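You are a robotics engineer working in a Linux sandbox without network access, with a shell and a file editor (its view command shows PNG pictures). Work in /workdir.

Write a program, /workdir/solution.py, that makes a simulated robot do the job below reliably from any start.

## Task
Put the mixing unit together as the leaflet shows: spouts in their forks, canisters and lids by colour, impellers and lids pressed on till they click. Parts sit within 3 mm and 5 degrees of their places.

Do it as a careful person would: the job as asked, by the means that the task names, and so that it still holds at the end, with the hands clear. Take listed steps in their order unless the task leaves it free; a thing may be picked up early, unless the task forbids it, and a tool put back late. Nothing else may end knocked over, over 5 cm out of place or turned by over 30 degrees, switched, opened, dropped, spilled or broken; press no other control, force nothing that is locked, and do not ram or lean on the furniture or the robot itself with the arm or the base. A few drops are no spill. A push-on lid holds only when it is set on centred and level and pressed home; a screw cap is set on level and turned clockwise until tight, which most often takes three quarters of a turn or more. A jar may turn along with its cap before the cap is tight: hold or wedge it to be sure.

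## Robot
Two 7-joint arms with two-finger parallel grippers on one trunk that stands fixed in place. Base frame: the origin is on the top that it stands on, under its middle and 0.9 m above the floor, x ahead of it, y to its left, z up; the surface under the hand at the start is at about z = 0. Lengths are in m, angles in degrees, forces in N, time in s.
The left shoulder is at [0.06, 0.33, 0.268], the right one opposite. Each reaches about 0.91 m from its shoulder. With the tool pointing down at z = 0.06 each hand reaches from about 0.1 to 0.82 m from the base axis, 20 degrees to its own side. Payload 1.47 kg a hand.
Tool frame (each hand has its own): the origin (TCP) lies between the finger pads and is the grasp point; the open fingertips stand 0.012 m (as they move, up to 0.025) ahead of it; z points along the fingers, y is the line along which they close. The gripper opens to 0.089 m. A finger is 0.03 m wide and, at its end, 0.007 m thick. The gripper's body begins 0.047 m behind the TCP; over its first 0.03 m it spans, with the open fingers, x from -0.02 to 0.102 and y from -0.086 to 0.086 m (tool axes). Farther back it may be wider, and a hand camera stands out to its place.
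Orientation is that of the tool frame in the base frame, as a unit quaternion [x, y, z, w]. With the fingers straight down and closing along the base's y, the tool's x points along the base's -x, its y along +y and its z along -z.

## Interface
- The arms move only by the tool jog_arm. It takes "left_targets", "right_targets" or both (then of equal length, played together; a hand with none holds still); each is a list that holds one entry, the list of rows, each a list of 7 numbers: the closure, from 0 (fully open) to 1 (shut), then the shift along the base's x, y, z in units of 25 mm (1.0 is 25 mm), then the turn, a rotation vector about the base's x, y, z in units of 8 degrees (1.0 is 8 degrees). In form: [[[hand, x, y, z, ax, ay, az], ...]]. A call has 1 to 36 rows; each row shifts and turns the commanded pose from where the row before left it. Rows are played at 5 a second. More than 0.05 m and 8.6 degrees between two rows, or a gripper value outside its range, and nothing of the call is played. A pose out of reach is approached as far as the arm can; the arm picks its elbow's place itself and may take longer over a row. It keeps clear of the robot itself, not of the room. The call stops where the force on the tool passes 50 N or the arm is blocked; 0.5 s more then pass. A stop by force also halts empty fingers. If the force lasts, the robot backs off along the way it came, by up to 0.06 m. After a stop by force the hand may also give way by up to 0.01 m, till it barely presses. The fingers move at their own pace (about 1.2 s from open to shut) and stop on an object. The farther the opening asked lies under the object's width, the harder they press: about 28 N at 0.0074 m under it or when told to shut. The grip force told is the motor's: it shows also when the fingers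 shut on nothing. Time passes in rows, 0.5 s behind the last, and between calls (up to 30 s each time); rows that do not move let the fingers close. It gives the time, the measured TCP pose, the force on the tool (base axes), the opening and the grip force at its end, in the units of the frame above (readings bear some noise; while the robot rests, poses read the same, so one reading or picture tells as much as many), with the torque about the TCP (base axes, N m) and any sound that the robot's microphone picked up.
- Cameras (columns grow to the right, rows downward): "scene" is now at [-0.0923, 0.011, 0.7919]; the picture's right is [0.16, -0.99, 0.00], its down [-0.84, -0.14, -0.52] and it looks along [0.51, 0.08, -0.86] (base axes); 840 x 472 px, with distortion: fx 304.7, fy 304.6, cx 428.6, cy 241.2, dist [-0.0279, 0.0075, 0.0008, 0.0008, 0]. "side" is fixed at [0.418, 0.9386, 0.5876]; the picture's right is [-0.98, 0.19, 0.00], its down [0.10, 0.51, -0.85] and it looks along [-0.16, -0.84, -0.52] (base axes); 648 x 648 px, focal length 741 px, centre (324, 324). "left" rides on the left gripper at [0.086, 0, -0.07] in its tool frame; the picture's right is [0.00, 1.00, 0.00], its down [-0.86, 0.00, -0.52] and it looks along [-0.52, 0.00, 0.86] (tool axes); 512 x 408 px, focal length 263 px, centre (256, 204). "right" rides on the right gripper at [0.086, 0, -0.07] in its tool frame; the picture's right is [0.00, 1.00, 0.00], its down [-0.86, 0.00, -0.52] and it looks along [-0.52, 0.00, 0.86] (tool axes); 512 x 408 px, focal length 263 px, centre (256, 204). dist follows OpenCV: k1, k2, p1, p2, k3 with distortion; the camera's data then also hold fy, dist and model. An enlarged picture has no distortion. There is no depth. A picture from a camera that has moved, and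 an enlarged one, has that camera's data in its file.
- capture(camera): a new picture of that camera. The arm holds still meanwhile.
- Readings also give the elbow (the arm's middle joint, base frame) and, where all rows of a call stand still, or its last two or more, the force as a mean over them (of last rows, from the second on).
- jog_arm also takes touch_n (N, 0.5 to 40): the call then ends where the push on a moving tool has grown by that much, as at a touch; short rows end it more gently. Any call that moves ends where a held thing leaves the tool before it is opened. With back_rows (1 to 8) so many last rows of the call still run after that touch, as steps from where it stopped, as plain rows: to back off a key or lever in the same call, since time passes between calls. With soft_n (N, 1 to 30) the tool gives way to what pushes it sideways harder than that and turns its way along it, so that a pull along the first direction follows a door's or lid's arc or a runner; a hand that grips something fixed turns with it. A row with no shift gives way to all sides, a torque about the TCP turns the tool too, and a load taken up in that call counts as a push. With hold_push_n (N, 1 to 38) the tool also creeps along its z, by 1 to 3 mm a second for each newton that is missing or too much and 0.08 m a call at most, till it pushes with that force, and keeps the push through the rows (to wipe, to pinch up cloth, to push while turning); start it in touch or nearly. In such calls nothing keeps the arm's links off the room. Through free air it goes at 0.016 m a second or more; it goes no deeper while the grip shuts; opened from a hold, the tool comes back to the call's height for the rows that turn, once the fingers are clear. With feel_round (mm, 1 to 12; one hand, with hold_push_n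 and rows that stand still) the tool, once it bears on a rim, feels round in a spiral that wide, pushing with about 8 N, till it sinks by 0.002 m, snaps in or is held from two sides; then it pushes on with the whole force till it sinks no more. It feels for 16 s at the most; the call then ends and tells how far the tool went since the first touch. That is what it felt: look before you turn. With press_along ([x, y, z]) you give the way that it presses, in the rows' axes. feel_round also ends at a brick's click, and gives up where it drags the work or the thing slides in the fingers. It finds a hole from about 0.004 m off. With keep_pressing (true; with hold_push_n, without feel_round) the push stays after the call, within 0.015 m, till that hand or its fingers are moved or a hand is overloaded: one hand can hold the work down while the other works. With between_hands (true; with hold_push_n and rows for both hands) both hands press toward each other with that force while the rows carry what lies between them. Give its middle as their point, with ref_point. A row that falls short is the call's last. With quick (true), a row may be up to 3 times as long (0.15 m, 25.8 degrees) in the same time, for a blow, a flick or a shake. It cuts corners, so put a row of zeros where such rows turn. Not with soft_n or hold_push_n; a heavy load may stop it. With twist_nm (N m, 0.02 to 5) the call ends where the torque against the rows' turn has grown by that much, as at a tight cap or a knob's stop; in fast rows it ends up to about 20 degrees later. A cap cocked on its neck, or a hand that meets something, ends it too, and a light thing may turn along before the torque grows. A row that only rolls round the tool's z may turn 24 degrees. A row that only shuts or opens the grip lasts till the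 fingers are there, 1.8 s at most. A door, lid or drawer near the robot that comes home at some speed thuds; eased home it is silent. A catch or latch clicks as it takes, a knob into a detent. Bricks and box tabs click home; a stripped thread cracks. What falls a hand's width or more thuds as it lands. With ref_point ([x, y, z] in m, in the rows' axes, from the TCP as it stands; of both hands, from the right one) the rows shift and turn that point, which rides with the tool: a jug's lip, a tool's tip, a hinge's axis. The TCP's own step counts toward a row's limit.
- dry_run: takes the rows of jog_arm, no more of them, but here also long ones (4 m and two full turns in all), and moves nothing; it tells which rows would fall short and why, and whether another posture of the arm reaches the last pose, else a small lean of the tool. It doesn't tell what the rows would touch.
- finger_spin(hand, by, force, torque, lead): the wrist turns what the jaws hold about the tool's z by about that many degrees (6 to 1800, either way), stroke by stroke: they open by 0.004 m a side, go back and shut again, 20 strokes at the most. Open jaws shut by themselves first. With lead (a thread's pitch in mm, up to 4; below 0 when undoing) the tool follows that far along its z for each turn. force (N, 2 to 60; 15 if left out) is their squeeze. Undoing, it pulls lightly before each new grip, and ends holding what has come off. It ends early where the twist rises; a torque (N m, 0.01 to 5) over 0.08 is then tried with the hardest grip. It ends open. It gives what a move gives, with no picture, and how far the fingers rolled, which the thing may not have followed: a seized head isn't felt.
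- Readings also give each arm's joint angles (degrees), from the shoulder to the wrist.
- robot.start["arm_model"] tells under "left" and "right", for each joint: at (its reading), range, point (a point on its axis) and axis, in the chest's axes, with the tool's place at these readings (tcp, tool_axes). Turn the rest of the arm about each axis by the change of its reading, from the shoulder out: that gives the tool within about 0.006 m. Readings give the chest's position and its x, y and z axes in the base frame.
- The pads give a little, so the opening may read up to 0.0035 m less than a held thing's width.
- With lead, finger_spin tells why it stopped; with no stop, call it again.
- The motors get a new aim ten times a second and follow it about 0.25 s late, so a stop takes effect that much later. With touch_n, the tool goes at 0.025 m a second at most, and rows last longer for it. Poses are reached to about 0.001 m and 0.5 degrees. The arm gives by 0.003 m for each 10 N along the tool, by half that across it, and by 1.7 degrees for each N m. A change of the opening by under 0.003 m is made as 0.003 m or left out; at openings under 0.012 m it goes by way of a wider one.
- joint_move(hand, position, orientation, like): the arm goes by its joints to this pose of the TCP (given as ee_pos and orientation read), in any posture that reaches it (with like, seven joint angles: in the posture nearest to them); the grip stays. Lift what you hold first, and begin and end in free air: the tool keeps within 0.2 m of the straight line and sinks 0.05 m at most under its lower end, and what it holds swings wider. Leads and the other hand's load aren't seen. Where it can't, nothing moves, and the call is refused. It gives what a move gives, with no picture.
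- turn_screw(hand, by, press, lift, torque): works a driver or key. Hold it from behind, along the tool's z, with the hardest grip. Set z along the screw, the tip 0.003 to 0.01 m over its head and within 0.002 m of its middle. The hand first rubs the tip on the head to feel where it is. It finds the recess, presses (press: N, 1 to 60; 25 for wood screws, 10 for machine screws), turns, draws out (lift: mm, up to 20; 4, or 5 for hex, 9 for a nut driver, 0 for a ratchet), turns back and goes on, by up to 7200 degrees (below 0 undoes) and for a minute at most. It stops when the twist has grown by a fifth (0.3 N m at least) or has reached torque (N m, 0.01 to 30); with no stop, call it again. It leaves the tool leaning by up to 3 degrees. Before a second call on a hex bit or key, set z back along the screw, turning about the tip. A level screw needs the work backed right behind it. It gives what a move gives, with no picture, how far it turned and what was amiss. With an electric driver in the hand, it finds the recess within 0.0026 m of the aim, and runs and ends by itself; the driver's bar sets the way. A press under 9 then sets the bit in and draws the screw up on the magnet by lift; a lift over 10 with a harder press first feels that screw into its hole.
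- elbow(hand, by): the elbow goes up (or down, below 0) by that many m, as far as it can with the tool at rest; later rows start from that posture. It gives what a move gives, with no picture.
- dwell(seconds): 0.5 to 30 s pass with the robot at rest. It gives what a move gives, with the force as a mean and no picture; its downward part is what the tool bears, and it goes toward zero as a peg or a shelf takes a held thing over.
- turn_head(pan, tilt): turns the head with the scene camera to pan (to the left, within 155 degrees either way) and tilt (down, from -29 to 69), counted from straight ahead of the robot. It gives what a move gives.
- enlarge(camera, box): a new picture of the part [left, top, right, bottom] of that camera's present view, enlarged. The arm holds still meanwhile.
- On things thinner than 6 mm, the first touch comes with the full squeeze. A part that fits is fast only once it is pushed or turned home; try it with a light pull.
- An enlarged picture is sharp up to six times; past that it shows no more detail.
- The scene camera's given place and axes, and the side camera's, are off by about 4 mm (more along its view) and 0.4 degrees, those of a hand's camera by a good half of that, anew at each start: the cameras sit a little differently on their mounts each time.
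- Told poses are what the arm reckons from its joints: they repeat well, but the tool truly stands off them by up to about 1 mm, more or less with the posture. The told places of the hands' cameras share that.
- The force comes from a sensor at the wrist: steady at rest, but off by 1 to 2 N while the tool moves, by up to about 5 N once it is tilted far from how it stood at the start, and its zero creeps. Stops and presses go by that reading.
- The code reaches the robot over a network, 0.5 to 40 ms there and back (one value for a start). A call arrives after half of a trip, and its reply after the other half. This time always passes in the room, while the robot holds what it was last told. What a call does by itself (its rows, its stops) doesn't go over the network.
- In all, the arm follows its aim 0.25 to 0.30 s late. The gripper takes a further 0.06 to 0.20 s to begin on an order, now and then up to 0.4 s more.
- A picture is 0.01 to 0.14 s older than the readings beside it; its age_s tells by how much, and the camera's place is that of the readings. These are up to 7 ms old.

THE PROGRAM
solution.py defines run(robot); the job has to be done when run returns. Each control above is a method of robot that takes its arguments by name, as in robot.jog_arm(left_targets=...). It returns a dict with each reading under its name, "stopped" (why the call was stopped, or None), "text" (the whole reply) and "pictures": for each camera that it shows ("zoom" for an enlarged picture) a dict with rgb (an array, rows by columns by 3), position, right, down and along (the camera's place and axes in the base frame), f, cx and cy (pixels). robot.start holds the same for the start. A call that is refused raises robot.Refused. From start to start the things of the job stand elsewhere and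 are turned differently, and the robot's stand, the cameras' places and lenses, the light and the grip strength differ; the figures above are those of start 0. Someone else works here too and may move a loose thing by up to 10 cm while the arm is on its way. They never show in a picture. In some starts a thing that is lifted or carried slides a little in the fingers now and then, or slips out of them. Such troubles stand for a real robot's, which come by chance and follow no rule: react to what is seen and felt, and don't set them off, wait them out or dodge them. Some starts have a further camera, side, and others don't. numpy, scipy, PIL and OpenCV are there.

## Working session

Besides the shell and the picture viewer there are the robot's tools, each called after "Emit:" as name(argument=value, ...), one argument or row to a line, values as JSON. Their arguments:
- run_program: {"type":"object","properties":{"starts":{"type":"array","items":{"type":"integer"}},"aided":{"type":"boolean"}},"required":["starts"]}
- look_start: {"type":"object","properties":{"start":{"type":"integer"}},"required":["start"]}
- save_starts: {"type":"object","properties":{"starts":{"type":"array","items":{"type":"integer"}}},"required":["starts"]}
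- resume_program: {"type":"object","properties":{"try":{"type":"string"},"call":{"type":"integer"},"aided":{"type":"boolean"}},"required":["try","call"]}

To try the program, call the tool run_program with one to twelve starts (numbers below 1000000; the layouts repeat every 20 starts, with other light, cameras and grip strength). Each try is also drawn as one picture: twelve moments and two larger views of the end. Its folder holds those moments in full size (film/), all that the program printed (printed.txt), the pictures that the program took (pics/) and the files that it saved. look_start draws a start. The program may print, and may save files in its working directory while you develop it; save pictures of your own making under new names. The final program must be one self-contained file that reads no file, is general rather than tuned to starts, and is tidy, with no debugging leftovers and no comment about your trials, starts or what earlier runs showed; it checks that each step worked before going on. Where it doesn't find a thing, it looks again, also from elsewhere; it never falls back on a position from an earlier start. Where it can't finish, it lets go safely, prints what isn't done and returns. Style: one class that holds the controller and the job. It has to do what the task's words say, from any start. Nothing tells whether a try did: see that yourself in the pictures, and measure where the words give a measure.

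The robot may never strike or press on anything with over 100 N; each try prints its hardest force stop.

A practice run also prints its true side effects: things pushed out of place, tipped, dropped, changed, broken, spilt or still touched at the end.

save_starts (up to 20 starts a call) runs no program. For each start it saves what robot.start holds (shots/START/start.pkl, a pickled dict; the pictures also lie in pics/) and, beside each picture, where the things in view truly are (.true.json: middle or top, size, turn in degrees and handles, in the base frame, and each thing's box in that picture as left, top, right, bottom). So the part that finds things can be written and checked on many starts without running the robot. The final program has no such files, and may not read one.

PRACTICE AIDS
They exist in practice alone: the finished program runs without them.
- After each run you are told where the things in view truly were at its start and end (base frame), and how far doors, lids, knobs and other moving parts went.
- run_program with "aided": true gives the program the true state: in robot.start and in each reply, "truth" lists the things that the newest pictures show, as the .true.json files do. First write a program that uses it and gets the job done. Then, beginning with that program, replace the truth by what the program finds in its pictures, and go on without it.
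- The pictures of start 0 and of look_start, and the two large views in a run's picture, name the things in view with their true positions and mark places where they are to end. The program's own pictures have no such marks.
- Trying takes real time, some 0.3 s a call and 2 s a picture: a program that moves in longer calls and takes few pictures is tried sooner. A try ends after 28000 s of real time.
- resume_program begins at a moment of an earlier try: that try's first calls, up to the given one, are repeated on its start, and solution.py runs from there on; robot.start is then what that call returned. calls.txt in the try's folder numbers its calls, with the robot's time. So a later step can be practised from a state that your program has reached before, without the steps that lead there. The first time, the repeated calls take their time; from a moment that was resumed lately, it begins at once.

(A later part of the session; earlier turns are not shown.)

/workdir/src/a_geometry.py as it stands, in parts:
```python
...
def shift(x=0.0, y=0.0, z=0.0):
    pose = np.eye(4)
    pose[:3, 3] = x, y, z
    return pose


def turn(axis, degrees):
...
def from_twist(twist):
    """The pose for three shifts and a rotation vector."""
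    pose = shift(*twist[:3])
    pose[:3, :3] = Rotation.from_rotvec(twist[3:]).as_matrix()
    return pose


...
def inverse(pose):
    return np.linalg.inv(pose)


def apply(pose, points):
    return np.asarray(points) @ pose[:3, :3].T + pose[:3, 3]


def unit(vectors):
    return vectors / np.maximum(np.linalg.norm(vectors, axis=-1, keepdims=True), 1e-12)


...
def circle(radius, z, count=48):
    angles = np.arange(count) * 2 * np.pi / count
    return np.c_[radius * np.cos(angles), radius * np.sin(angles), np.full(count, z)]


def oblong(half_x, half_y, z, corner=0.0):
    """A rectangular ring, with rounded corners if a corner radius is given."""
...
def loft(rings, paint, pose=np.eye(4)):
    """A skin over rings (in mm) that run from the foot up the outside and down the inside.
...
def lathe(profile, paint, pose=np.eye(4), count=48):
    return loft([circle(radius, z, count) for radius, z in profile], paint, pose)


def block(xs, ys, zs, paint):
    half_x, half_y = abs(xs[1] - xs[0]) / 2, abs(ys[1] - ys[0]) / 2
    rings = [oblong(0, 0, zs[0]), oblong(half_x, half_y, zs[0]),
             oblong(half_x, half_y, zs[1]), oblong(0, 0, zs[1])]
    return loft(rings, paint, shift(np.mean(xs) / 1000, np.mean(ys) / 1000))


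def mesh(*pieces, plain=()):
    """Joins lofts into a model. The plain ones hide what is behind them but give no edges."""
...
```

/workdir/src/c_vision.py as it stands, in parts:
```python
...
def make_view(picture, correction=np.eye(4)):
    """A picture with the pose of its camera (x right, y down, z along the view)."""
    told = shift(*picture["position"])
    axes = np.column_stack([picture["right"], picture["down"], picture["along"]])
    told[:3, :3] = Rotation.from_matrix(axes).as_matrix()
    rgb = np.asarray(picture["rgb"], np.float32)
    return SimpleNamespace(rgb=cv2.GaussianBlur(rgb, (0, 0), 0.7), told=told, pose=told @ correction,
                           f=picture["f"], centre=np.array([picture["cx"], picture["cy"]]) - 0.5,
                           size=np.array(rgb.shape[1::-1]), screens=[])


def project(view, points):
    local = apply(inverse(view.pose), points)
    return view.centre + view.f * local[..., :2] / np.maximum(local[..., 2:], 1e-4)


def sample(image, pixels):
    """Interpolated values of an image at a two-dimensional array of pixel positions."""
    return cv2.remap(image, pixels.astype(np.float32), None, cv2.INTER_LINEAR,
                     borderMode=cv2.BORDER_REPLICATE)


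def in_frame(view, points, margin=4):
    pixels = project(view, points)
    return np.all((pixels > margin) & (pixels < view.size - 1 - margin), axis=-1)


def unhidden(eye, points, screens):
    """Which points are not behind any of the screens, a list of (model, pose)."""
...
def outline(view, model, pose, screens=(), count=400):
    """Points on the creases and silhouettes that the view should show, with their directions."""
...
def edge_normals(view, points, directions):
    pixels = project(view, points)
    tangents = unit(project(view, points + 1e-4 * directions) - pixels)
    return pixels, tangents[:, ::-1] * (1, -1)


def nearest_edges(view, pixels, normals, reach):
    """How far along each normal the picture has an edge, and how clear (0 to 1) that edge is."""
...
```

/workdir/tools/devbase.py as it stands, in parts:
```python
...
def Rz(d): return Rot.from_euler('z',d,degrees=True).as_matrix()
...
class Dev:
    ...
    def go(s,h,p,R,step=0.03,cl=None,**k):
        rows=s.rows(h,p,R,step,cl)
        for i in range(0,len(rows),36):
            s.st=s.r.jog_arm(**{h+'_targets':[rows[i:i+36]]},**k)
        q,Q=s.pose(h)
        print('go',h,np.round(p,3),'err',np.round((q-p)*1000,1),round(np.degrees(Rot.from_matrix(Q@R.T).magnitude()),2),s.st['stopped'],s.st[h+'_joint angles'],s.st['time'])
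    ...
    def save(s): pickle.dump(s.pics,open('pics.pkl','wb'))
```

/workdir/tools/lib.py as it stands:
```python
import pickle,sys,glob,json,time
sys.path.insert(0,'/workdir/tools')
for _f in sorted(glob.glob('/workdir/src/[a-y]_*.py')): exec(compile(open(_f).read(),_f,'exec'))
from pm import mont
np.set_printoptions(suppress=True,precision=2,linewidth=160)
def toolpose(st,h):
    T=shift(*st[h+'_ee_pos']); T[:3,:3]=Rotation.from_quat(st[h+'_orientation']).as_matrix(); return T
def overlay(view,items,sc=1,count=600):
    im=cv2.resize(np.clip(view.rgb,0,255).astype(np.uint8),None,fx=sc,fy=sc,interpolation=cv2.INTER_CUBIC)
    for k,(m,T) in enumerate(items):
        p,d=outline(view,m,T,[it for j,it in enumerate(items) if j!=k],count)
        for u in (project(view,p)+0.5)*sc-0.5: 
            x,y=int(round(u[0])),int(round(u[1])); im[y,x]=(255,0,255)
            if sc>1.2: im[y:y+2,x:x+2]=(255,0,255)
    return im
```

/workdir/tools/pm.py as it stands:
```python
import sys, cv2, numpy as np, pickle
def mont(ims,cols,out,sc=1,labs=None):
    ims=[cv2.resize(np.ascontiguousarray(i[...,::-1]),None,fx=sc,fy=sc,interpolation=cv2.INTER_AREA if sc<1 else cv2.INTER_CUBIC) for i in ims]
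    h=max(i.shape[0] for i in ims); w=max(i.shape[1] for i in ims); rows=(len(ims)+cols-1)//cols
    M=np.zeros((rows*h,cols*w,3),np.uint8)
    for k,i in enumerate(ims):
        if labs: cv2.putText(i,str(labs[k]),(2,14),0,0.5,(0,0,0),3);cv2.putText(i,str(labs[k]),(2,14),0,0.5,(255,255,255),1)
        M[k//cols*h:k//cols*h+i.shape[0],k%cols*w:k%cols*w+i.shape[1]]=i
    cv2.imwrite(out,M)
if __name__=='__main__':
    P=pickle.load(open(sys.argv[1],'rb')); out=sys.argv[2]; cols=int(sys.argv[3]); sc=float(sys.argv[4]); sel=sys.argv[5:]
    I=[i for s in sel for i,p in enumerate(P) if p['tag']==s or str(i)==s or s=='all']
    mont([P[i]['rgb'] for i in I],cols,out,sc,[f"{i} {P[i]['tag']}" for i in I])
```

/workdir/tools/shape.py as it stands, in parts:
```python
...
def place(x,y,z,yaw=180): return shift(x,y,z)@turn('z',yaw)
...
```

View /workdir/tmp/a.png

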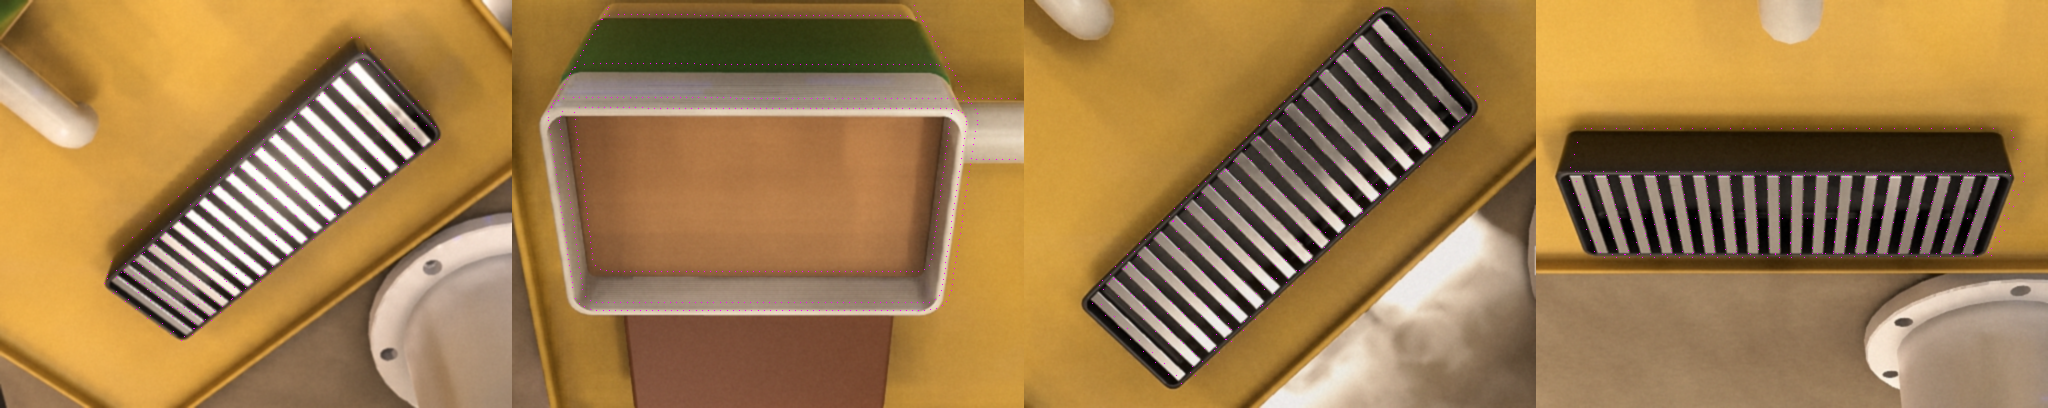

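```bash
cd /workdir
cat > src/b_models.py <<'E'


# ------------------------------------------------------------------- the things (sizes in mm)

def at(x=0.0, y=0.0, z=0.0):
    return shift(x / 1000, y / 1000, z / 1000)


def spout(radius, start, bend, end_z, paint):
    """A pipe that runs from start to bend, both (x, z), and there turns down to end_z."""
    section = circle(radius, 0, 16)
    pivot = shift(bend[0] - radius - 0.2, 0, bend[1] - radius - 0.2)
    frames = [shift(start[0], 0, start[1])]
    frames += [pivot @ turn("y", angle) @ shift(z=radius + 0.2) for angle in range(0, 91, 18)]
    frames += [shift(bend[0], 0, end_z) @ turn("y", 90)]
    rings = [apply(frame @ turn("y", 90), section) for frame in frames]
    return loft(rings + [np.tile([bend[0], 0, end_z], (16, 1))], paint)


def tub(profile, paint):
    """A closed body with rounded corners, from rings of (half x, half y, z, corner radius)."""
    ends = [(1e-3, 1e-3, ring[2], 1e-3) for ring in (profile[0], profile[-1])]
    return loft([oblong(*ring) for ring in [ends[0], *profile, ends[1]]], paint)


def fence(half_x, half_y, foot, knee, top, paint, pose):
    """A low wall with a lead-in that holds a part in its place."""
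    profile = [(0, foot), (0, top), (1, top), (3, knee), (3, foot)]
    return loft([oblong(half_x - inset, half_y - inset, z) for inset, z in profile], paint, pose)


def solid(half_x, half_y, low, high, corner=0.0, pose=np.eye(4)):
    """An upright prism with rounded corners, for keeping clear of things."""
    return (pose @ at(z=(low + high) / 2),
            np.array([half_x, half_y, (high - low) / 2]) / 1000, corner / 1000)


def thing(kind, model, solids, colour, repeat, **more):
    """repeat is the turn in degrees after which the thing looks the same; 0 for a round one."""
    corners = np.unique(model.triangles.reshape(-1, 3).round(4), axis=0)
    middle = (corners.min(0) + corners.max(0)) / 2
    return SimpleNamespace(kind=kind, name=kind, model=model, solids=solids, colour=colour, repeat=repeat,
                           corners=corners, middle=middle, pose=None, mounted=False,
                           radius=np.linalg.norm(corners - middle, axis=1).max(), **more)


def make_chassis():
    pieces = [block((-118, 118), (-98, 98), (3, 6), ""), fence(27.7, 78.7, 6, 11, 14.2, "black", at(88))]
    solids = [solid(118, 98, 0, 6), solid(27.7, 78.7, 0, 14, pose=at(88)),
              solid(34, 94, 0, 38, pose=at(20)), solid(50, 94, 0, 125, pose=at(-64))]
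    for y, colour in ((-50, "green"), (50, "brown")):
        pieces += [lathe([(19, 38), (19, 45), (17.2, 48), (0, 48)], "white", at(18, y), 24),
                   lathe([(2.95, 48), (2.95, 59), (1.95, 61), (0, 61)], "", at(18, y), 12),
                   fence(46.6, 29.7, 115, 120, 125, colour, at(-64, y)),
                   block((-106.8, -21.2), (y - 25.3, y + 25.3), (115, 115.4), colour)]
        solids += [solid(19, 19, 0, 48, 19, at(18, y)), solid(3, 3, 0, 61, 3, at(18, y)),
                   solid(4, 10.6, 0, 66, pose=at(50, y))]
        for side in (-1, 1):
            top = np.array([0, 1.4 * side, 0])
            rings = [oblong(4, 2.4, 38), oblong(4, 2.4, 59), oblong(4, 1, 66) + top, oblong(0, 0, 66) + top]
            pieces.append(loft(rings, "black", at(50, y + 8.15 * side)))
    plain = [block((-114, -14), (-94, 94), (6, 115), ""), block((-14, 54), (-94, 94), (6, 38), "black")]
    return thing("chassis", mesh(*pieces, plain=plain), solids, "black", 360)


def make_leaflet():
    slope = at(96) @ turn("y", -28)
    triangles, colours = block((-3, 0), (-210, 210), (0, 300), "white")
    solids = [solid(3, 210, 0, 300, pose=slope), solid(50, 210, 0, 150, pose=at(-46))]
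    return thing("leaflet", mesh((apply(slope, triangles), colours)), solids, "white", 360)


def make_pan():
    body = tub([(24, 75, 0, 5), (24, 75, 20, 5), (22, 73, 20, 3), (22, 73, 3, 3)], "black")
    bars = [block((-22, 22), (y - 2, y + 2), (19.4, 19.5), "") for y in range(-68, 69, 8)]
    return thing("pan", mesh(body, *bars), [solid(24, 75, 0, 20)], "black", 180, width=48, tips=11)


def make_impeller():
    profile = [(0, 0), (15.5, 0), (15.5, 2.9), (7, 2.9), (7, 20.5), (6.55, 21.55), (5.5, 22), (0, 22)]
    solids = [solid(15.5, 15.5, 0, 5, 15.5), solid(7, 7, 0, 22, 7)]
    return thing("impeller", mesh(lathe(profile, "red")), solids, "red", 0, width=14, tips=7)


def make_chamber():
    model = mesh(lathe([(19.6, 0), (23.6, 0), (23.6, 42), (19.6, 42), (19.6, 0)], "blue"),
                 spout(4.85, (23, 19.3), (60, 17.7), 8, "blue"))
    solids = [solid(23.6, 23.6, 0, 42, 23.6), solid(21, 5, 8, 24, pose=at(44))]
    return thing("chamber", model, solids, "blue", 360, width=47, tips=19)


def make_funnel():
    profile = [(12, 0), (17, 0), (18.8, 3), (18.8, 8), (23.6, 8), (28, 22), (28, 38), (25, 38),
               (25, 22), (12, 8), (12, 0)]
    return thing("funnel", mesh(lathe(profile, "white")), [solid(28, 28, 0, 38, 28)], "white", 0,
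                 width=55, tips=18)


def make_cover():
    profile = [(12, 0), (23, 0), (24.3, 2), (24.3, 6), (28, 6), (28, 16), (12, 16), (12, 0)]
    return thing("cover", mesh(lathe(profile, "black")), [solid(28, 28, 0, 16, 28)], "black", 0,
                 width=55, tips=7)


def make_canister(colour):
    profile = [(42.6, 26, z, 4.9) for z in (0, 15.4, 51.1, 70)] + [(40.6, 24, z, 3) for z in (70, 57.4)]
    model = mesh(tub(profile, ["", "", colour, "white", "white", "white", ""]),
                 spout(7.9, (42, 27.4), (83.5, 27.4), 17, "white"))
    solids = [solid(42.6, 26, 0, 70, 5), solid(25, 8, 17, 36, pose=at(67))]
    return thing("canister", model, solids, "white", 360, width=52, tips=40)


def make_lid(colour):
    edge = [(1.6, 6), (0.5, 6.5), (0, 7.6), (0, 13.4), (0.5, 14.5), (1.6, 15)]
    profile = [(39.5, 23, 0, 1), (39.5, 23, 6, 1)] + [(43.4 - e, 26.9 - e, z, 1.62 - e) for e, z in edge]
    return thing("lid", mesh(tub(profile, colour)), [solid(43.5, 27, 0, 15)], colour, 180, width=54, tips=5)


def make_parts():
    """The parts in the leaflet's order, each with its seat on the chassis and what it rests on."""
    pan = make_pan()
    pan.seat, pan.below = at(88, 0, 6), None
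    lanes = []
    for y, colour, drink in ((-50, "green", "tea"), (50, "brown", "coffee")):
        lane = [make_impeller(), make_chamber(), make_funnel(), make_cover(),
                make_canister(colour), make_lid(colour)]
        seats = [(18, 48), (18, 38), (18, 72), (18, 104), (-64, 115), (-64, 179)]
        for part, (x, z), below in zip(lane, seats, [None, None, lane[1], lane[2], None, lane[4]]):
            part.name, part.seat, part.below = f"{drink} {part.kind}", at(x, y, z), below
        lanes.append(lane)
    return [pan] + [part for pair in zip(*lanes) for part in pair]


def make_robot_base():
    """The arms' columns and the head's post, in the base frame."""
    solids = [solid(42, 42, 0, 100, 42), solid(75, 22, 0, 105, pose=at(10)), solid(50, 20, 0, 700, pose=at(-5))]
    columns = []
    for y in (-330, 330):
        solids += [solid(65, 65, 0, 12, 65, at(60, y)), solid(47, 47, 0, 320, 47, at(60, y))]
        columns.append(lathe([(65, 0), (65, 12), (47, 12), (47, 170), (70, 220), (70, 320), (0, 320)],
                             "", at(60, y), 12))
    base = thing("robot", mesh(plain=columns), solids, "", 360)
    base.pose = np.eye(4)
    return base


# -------------------------------------------------------------------------------------- the hand

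HANDS = ("left", "right")
SHOULDER = {"left": np.array([0.06, 0.33]), "right": np.array([0.06, -0.33])}
FULL_GAP = 0.089
DOWN = turn("x", 180)
CAMERA = shift(0.086, 0, -0.0707) @ turn("y", -31.07) @ turn("z", 90)


def fingertip(gap):
    """How far the fingertips stand ahead of the TCP at an opening."""
    return np.interp(gap * 1000, [13, 31, 48.6, 62, 76, 89], [25.2, 25.2, 23.4, 21.2, 17.3, 12.5]) / 1000


def finger_screen(gap):
    """The fingers as a model that hides things from the hand's camera."""
    pad, tip = gap * 500 + 0.8, fingertip(gap) * 1000
    pieces = []
    for side in (-1, 1):
        pieces += [block((-17, 17), (side * pad, side * (pad + 8)), (tip - 43, tip + 1), ""),
                   block((-9, 9), (side * pad, side * (pad + 15)), (tip - 43, tip - 9), ""),
                   block((-16, 16), (side * pad, side * (pad + 20)), (tip - 75, tip - 40), ""),
                   block((-8, 8), (side * pad, side * (pad + 50)), (tip - 75, tip - 48), "")]
    return mesh(plain=pieces)
E
cat >> src/c_vision.py <<'E'


def surface(view, model, pose, screens=(), count=150):
    """Points on the painted faces that the view should show, with their colours."""
    sight = unit(apply(inverse(pose), view.pose[:3, 3]) - model.triangles.mean(1))
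    share = model.areas * np.clip(np.sum(sight * model.normals, axis=1), 0, 1) ** 2 * (model.colours != "")
    random = np.random.default_rng(0)
    faces = random.choice(len(share), count, p=share / share.sum())
    points = apply(pose, np.einsum("ij,ijk->ik", random.dirichlet([1] * 3, count), model.triangles[faces]))
    seen = in_frame(view, points)
    seen &= unhidden(view.pose[:3, 3], points, [(model, pose), *view.screens, *screens])
    return points[seen], model.colours[faces[seen]]


def layers(view, scale):
    """The picture reduced by a whole factor: maps of edge direction and of each colour."""
    if scale not in view.layers:
        width, height = view.size // scale
        rgb = cv2.resize(view.rgb[:height * scale, :width * scale], (width, height), interpolation=cv2.INTER_AREA)
        across, down = (cv2.Sobel(rgb, cv2.CV_32F, dx, 1 - dx) / 4 for dx in (1, 0))
        doubled = np.sum((across + 1j * down) ** 2, axis=2)
        doubled /= np.abs(doubled) + (0.08 * (rgb.mean(2) + 60)) ** 2
        view.layers[scale] = {"edge": doubled.astype(np.complex64), **colour_maps(rgb)}
    return view.layers[scale]


def colour_maps(rgb):
    return {}


def metres_per_pixel(view, point):
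    return max(apply(inverse(view.pose), point)[2], 0.03) / view.f


def slide(view, item, pose, radius, freedom, screens):
    """Slides the item's image over the picture. Returns the best match and the pose that gives it."""
    points, directions = outline(view, item.model, pose, screens, 130)
    spots, colours = surface(view, item.model, pose, screens, 70)
    if len(points) < 15 or len(spots) < 5:
        return 0.0, pose
    middle = points.mean(0)
    size = metres_per_pixel(view, middle)
    scale = max(1, round(max(radius / 20, 0.0005) / size))
    maps = layers(view, scale)
    steps = np.arange(-int(radius / size / scale) - 1, int(radius / size / scale) + 2)

    def around(image, pixels):
        columns, rows = (pixels / scale).astype(int).T[:, :, None] + steps
        return image[rows.clip(0, image.shape[0] - 1)[:, :, None], columns.clip(0, image.shape[1] - 1)[:, None]]

    pixels, normals = edge_normals(view, points, directions)
    expected = ((normals[:, 0] - 1j * normals[:, 1]) ** 2).astype(np.complex64)
    match = np.tensordot(expected, around(maps["edge"], pixels + 0.5), 1).real / len(points)
    if len(maps) > 1:
        match *= sum(around(maps[colour], project(view, spots[colours == colour]) + 0.5).sum(0)
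                     for colour in set(colours)) / len(spots) + 0.1
    row, column = np.unravel_index(np.argmax(match), match.shape)
    moves = freedom[:3, :3]
    gain = (project(view, middle + 1e-3 * moves.T) - project(view, middle)).T / 1e-3
    return match.max(), shift(*moves @ np.linalg.pinv(gain) @ (scale * steps[[column, row]])) @ pose


def leeway(millimetres, degrees, frame=np.eye(4)):
    """How far a pose may be off, along and about the axes of a frame: one column for each way."""
    return np.kron(np.eye(2), frame[:3, :3]) * np.r_[np.divide(millimetres, 1000), np.radians(degrees)]


def nudged(item, pose, twist):
    """The pose after a twist, in base axes, about the item's middle."""
    middle = shift(*apply(pose, item.middle))
    return middle @ from_twist(twist) @ inverse(middle) @ pose


def fit(views, item, poses_of, numbers, reaches, screens):
    """Adjusts numbers, each expected within about 1 of 0, till the item's edges lie on the pictures'.

    poses_of(numbers) gives the item's pose in each view; reaches are the search widths in mm."""
    numbers = np.array(numbers, float)
    unity = np.eye(len(numbers))
    for reach in reaches:
        stiffness, pull = unity.copy(), -numbers
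        variants = zip(*[poses_of(numbers + 1e-3 * step) for step in unity])
        for view, pose, others in zip(views, poses_of(numbers), variants):
            points, directions = outline(view, item.model, pose, screens, 600)
            if len(points) < 10:
                continue
            pixels, normals = edge_normals(view, points, directions)
            width = max(2.5, reach / 1000 / metres_per_pixel(view, points.mean(0)))
            offsets, clarity = nearest_edges(view, pixels, normals, width)
            slopes = np.array([np.sum((project(view, apply(other @ inverse(pose), points)) - pixels) * normals, 1)
                               for other in others]) / 1e-3
            weights = clarity / (1 + (3 * offsets / width) ** 2) ** 2 / width ** 2
            stiffness += (slopes * weights) @ slopes.T
            pull += slopes @ (weights * offsets)
        numbers += np.linalg.solve(stiffness, pull)
    return numbers


def agreement(view, item, pose, screens):
    """The share of the item's edges that the picture bears out, and that of its colours."""
    points, directions = outline(view, item.model, pose, screens)
    spots, colours = surface(view, item.model, pose, screens)
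    if len(points) < 30 or len(spots) < 8:
        return 0.0, 0.0
    tolerance = max(1.0, 0.0003 / metres_per_pixel(view, points.mean(0)))
    offsets, clarity = nearest_edges(view, *edge_normals(view, points, directions), 2.5 * tolerance)
    maps = colour_maps(sample(view.rgb, project(view, spots)[None]))
    return (np.mean(np.sqrt(clarity) * (np.abs(offsets) < tolerance)),
            np.mean([maps[colour][0, i] for i, colour in enumerate(colours)]) if maps else 1)


def register(view, item, guesses, radius, freedom, screens=()):
    """The item's pose near the best of the guesses, and how well (0 to 1) it matches the picture."""
    _, pose = max((slide(view, item, guess, radius, freedom, screens) for guess in guesses), key=lambda m: m[0])
    if radius > 0.012:
        turns = (-5, -2.5, 0, 2.5, 5) if item.repeat else (0,)
        guesses = [nudged(item, pose, np.radians([0, 0, 0, 0, 0, angle])) for angle in turns]
        return register(view, item, guesses, 0.008, freedom, screens)
    numbers = fit([view], item, lambda n: [nudged(item, pose, freedom @ n)], np.zeros(6),
                  (3, 2.5, 2, 1.5, 1, 0.7, 0.5), screens)
    pose = nudged(item, pose, freedom @ numbers)
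    return pose, agreement(view, item, pose, screens)
E
sed -i 's/screens=\[\])$/screens=[], layers={})/' src/c_vision.py
cat tools/devbase.py > solution.py; cat >> solution.py <<'E'
def run(robot):
    d=Dev(robot)
    T={}
    def tr(r):
        for t in r.get('truth',[]): T[t['name'],tuple(t['centre'])]=t
    tr(robot.start)
    ch=[t for t in robot.start['truth'] if 'chassis' in t['name']][0]['centre']
    def pic(cam,box,tag):
        p=d.pic(cam,box,tag); p['truth']=robot.dwell(seconds=0.5).get('truth',[]); tr(p)
    def zoom(h,z,tag,c=(256,204)): pic(h,[c[0]-256/z,c[1]-204/z,c[0]+256/z,c[1]+204/z],tag)
    def park(h,s):
        d.go(h,[0.3,s*0.48,0.33],Rz(s*70)@DOWN,step=0.045)
        d.st=robot.elbow(hand=h,by=0.2); print(d.st[h+'_joint angles'],d.st['time'],d.st['stopped'])
    try:
        park('left',1); park('right',-1)
        c=robot.start['pictures']['scene']
        for y in (-0.17,0.36):
            v=np.array([0.31,y,0.03])-c['position']; u=c['cx']+c['f']*(v@c['right'])/(v@c['along']); w=c['cy']+c['f']*(v@c['down'])/(v@c['along'])
            pic('scene',[u-165,w-93,u+165,w+93],'scene')
        for h,s in (('right',-1),('left',1)):
            ps=np.array([t['centre'] for t in T.values() if any(w in t['name'] for w in ('drip','canister','impe','whip','steam','funn')) and s*(t['centre'][1]-ch[1])>0])
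            d.view(h,(ps.min(0)+ps.max(0))/2+[0,s*0.04,0],0.36,s*90); zoom(h,1.4,'tray',(256,150))
            for yaw in (180,90,0):
                d.view(h,[ch[0],ch[1],0.085],0.26,s*yaw); zoom(h,1.35,'ch',(256,180))
            if h=='right': park(h,s)
    finally: d.save()
E
```

```text
(no output)
```

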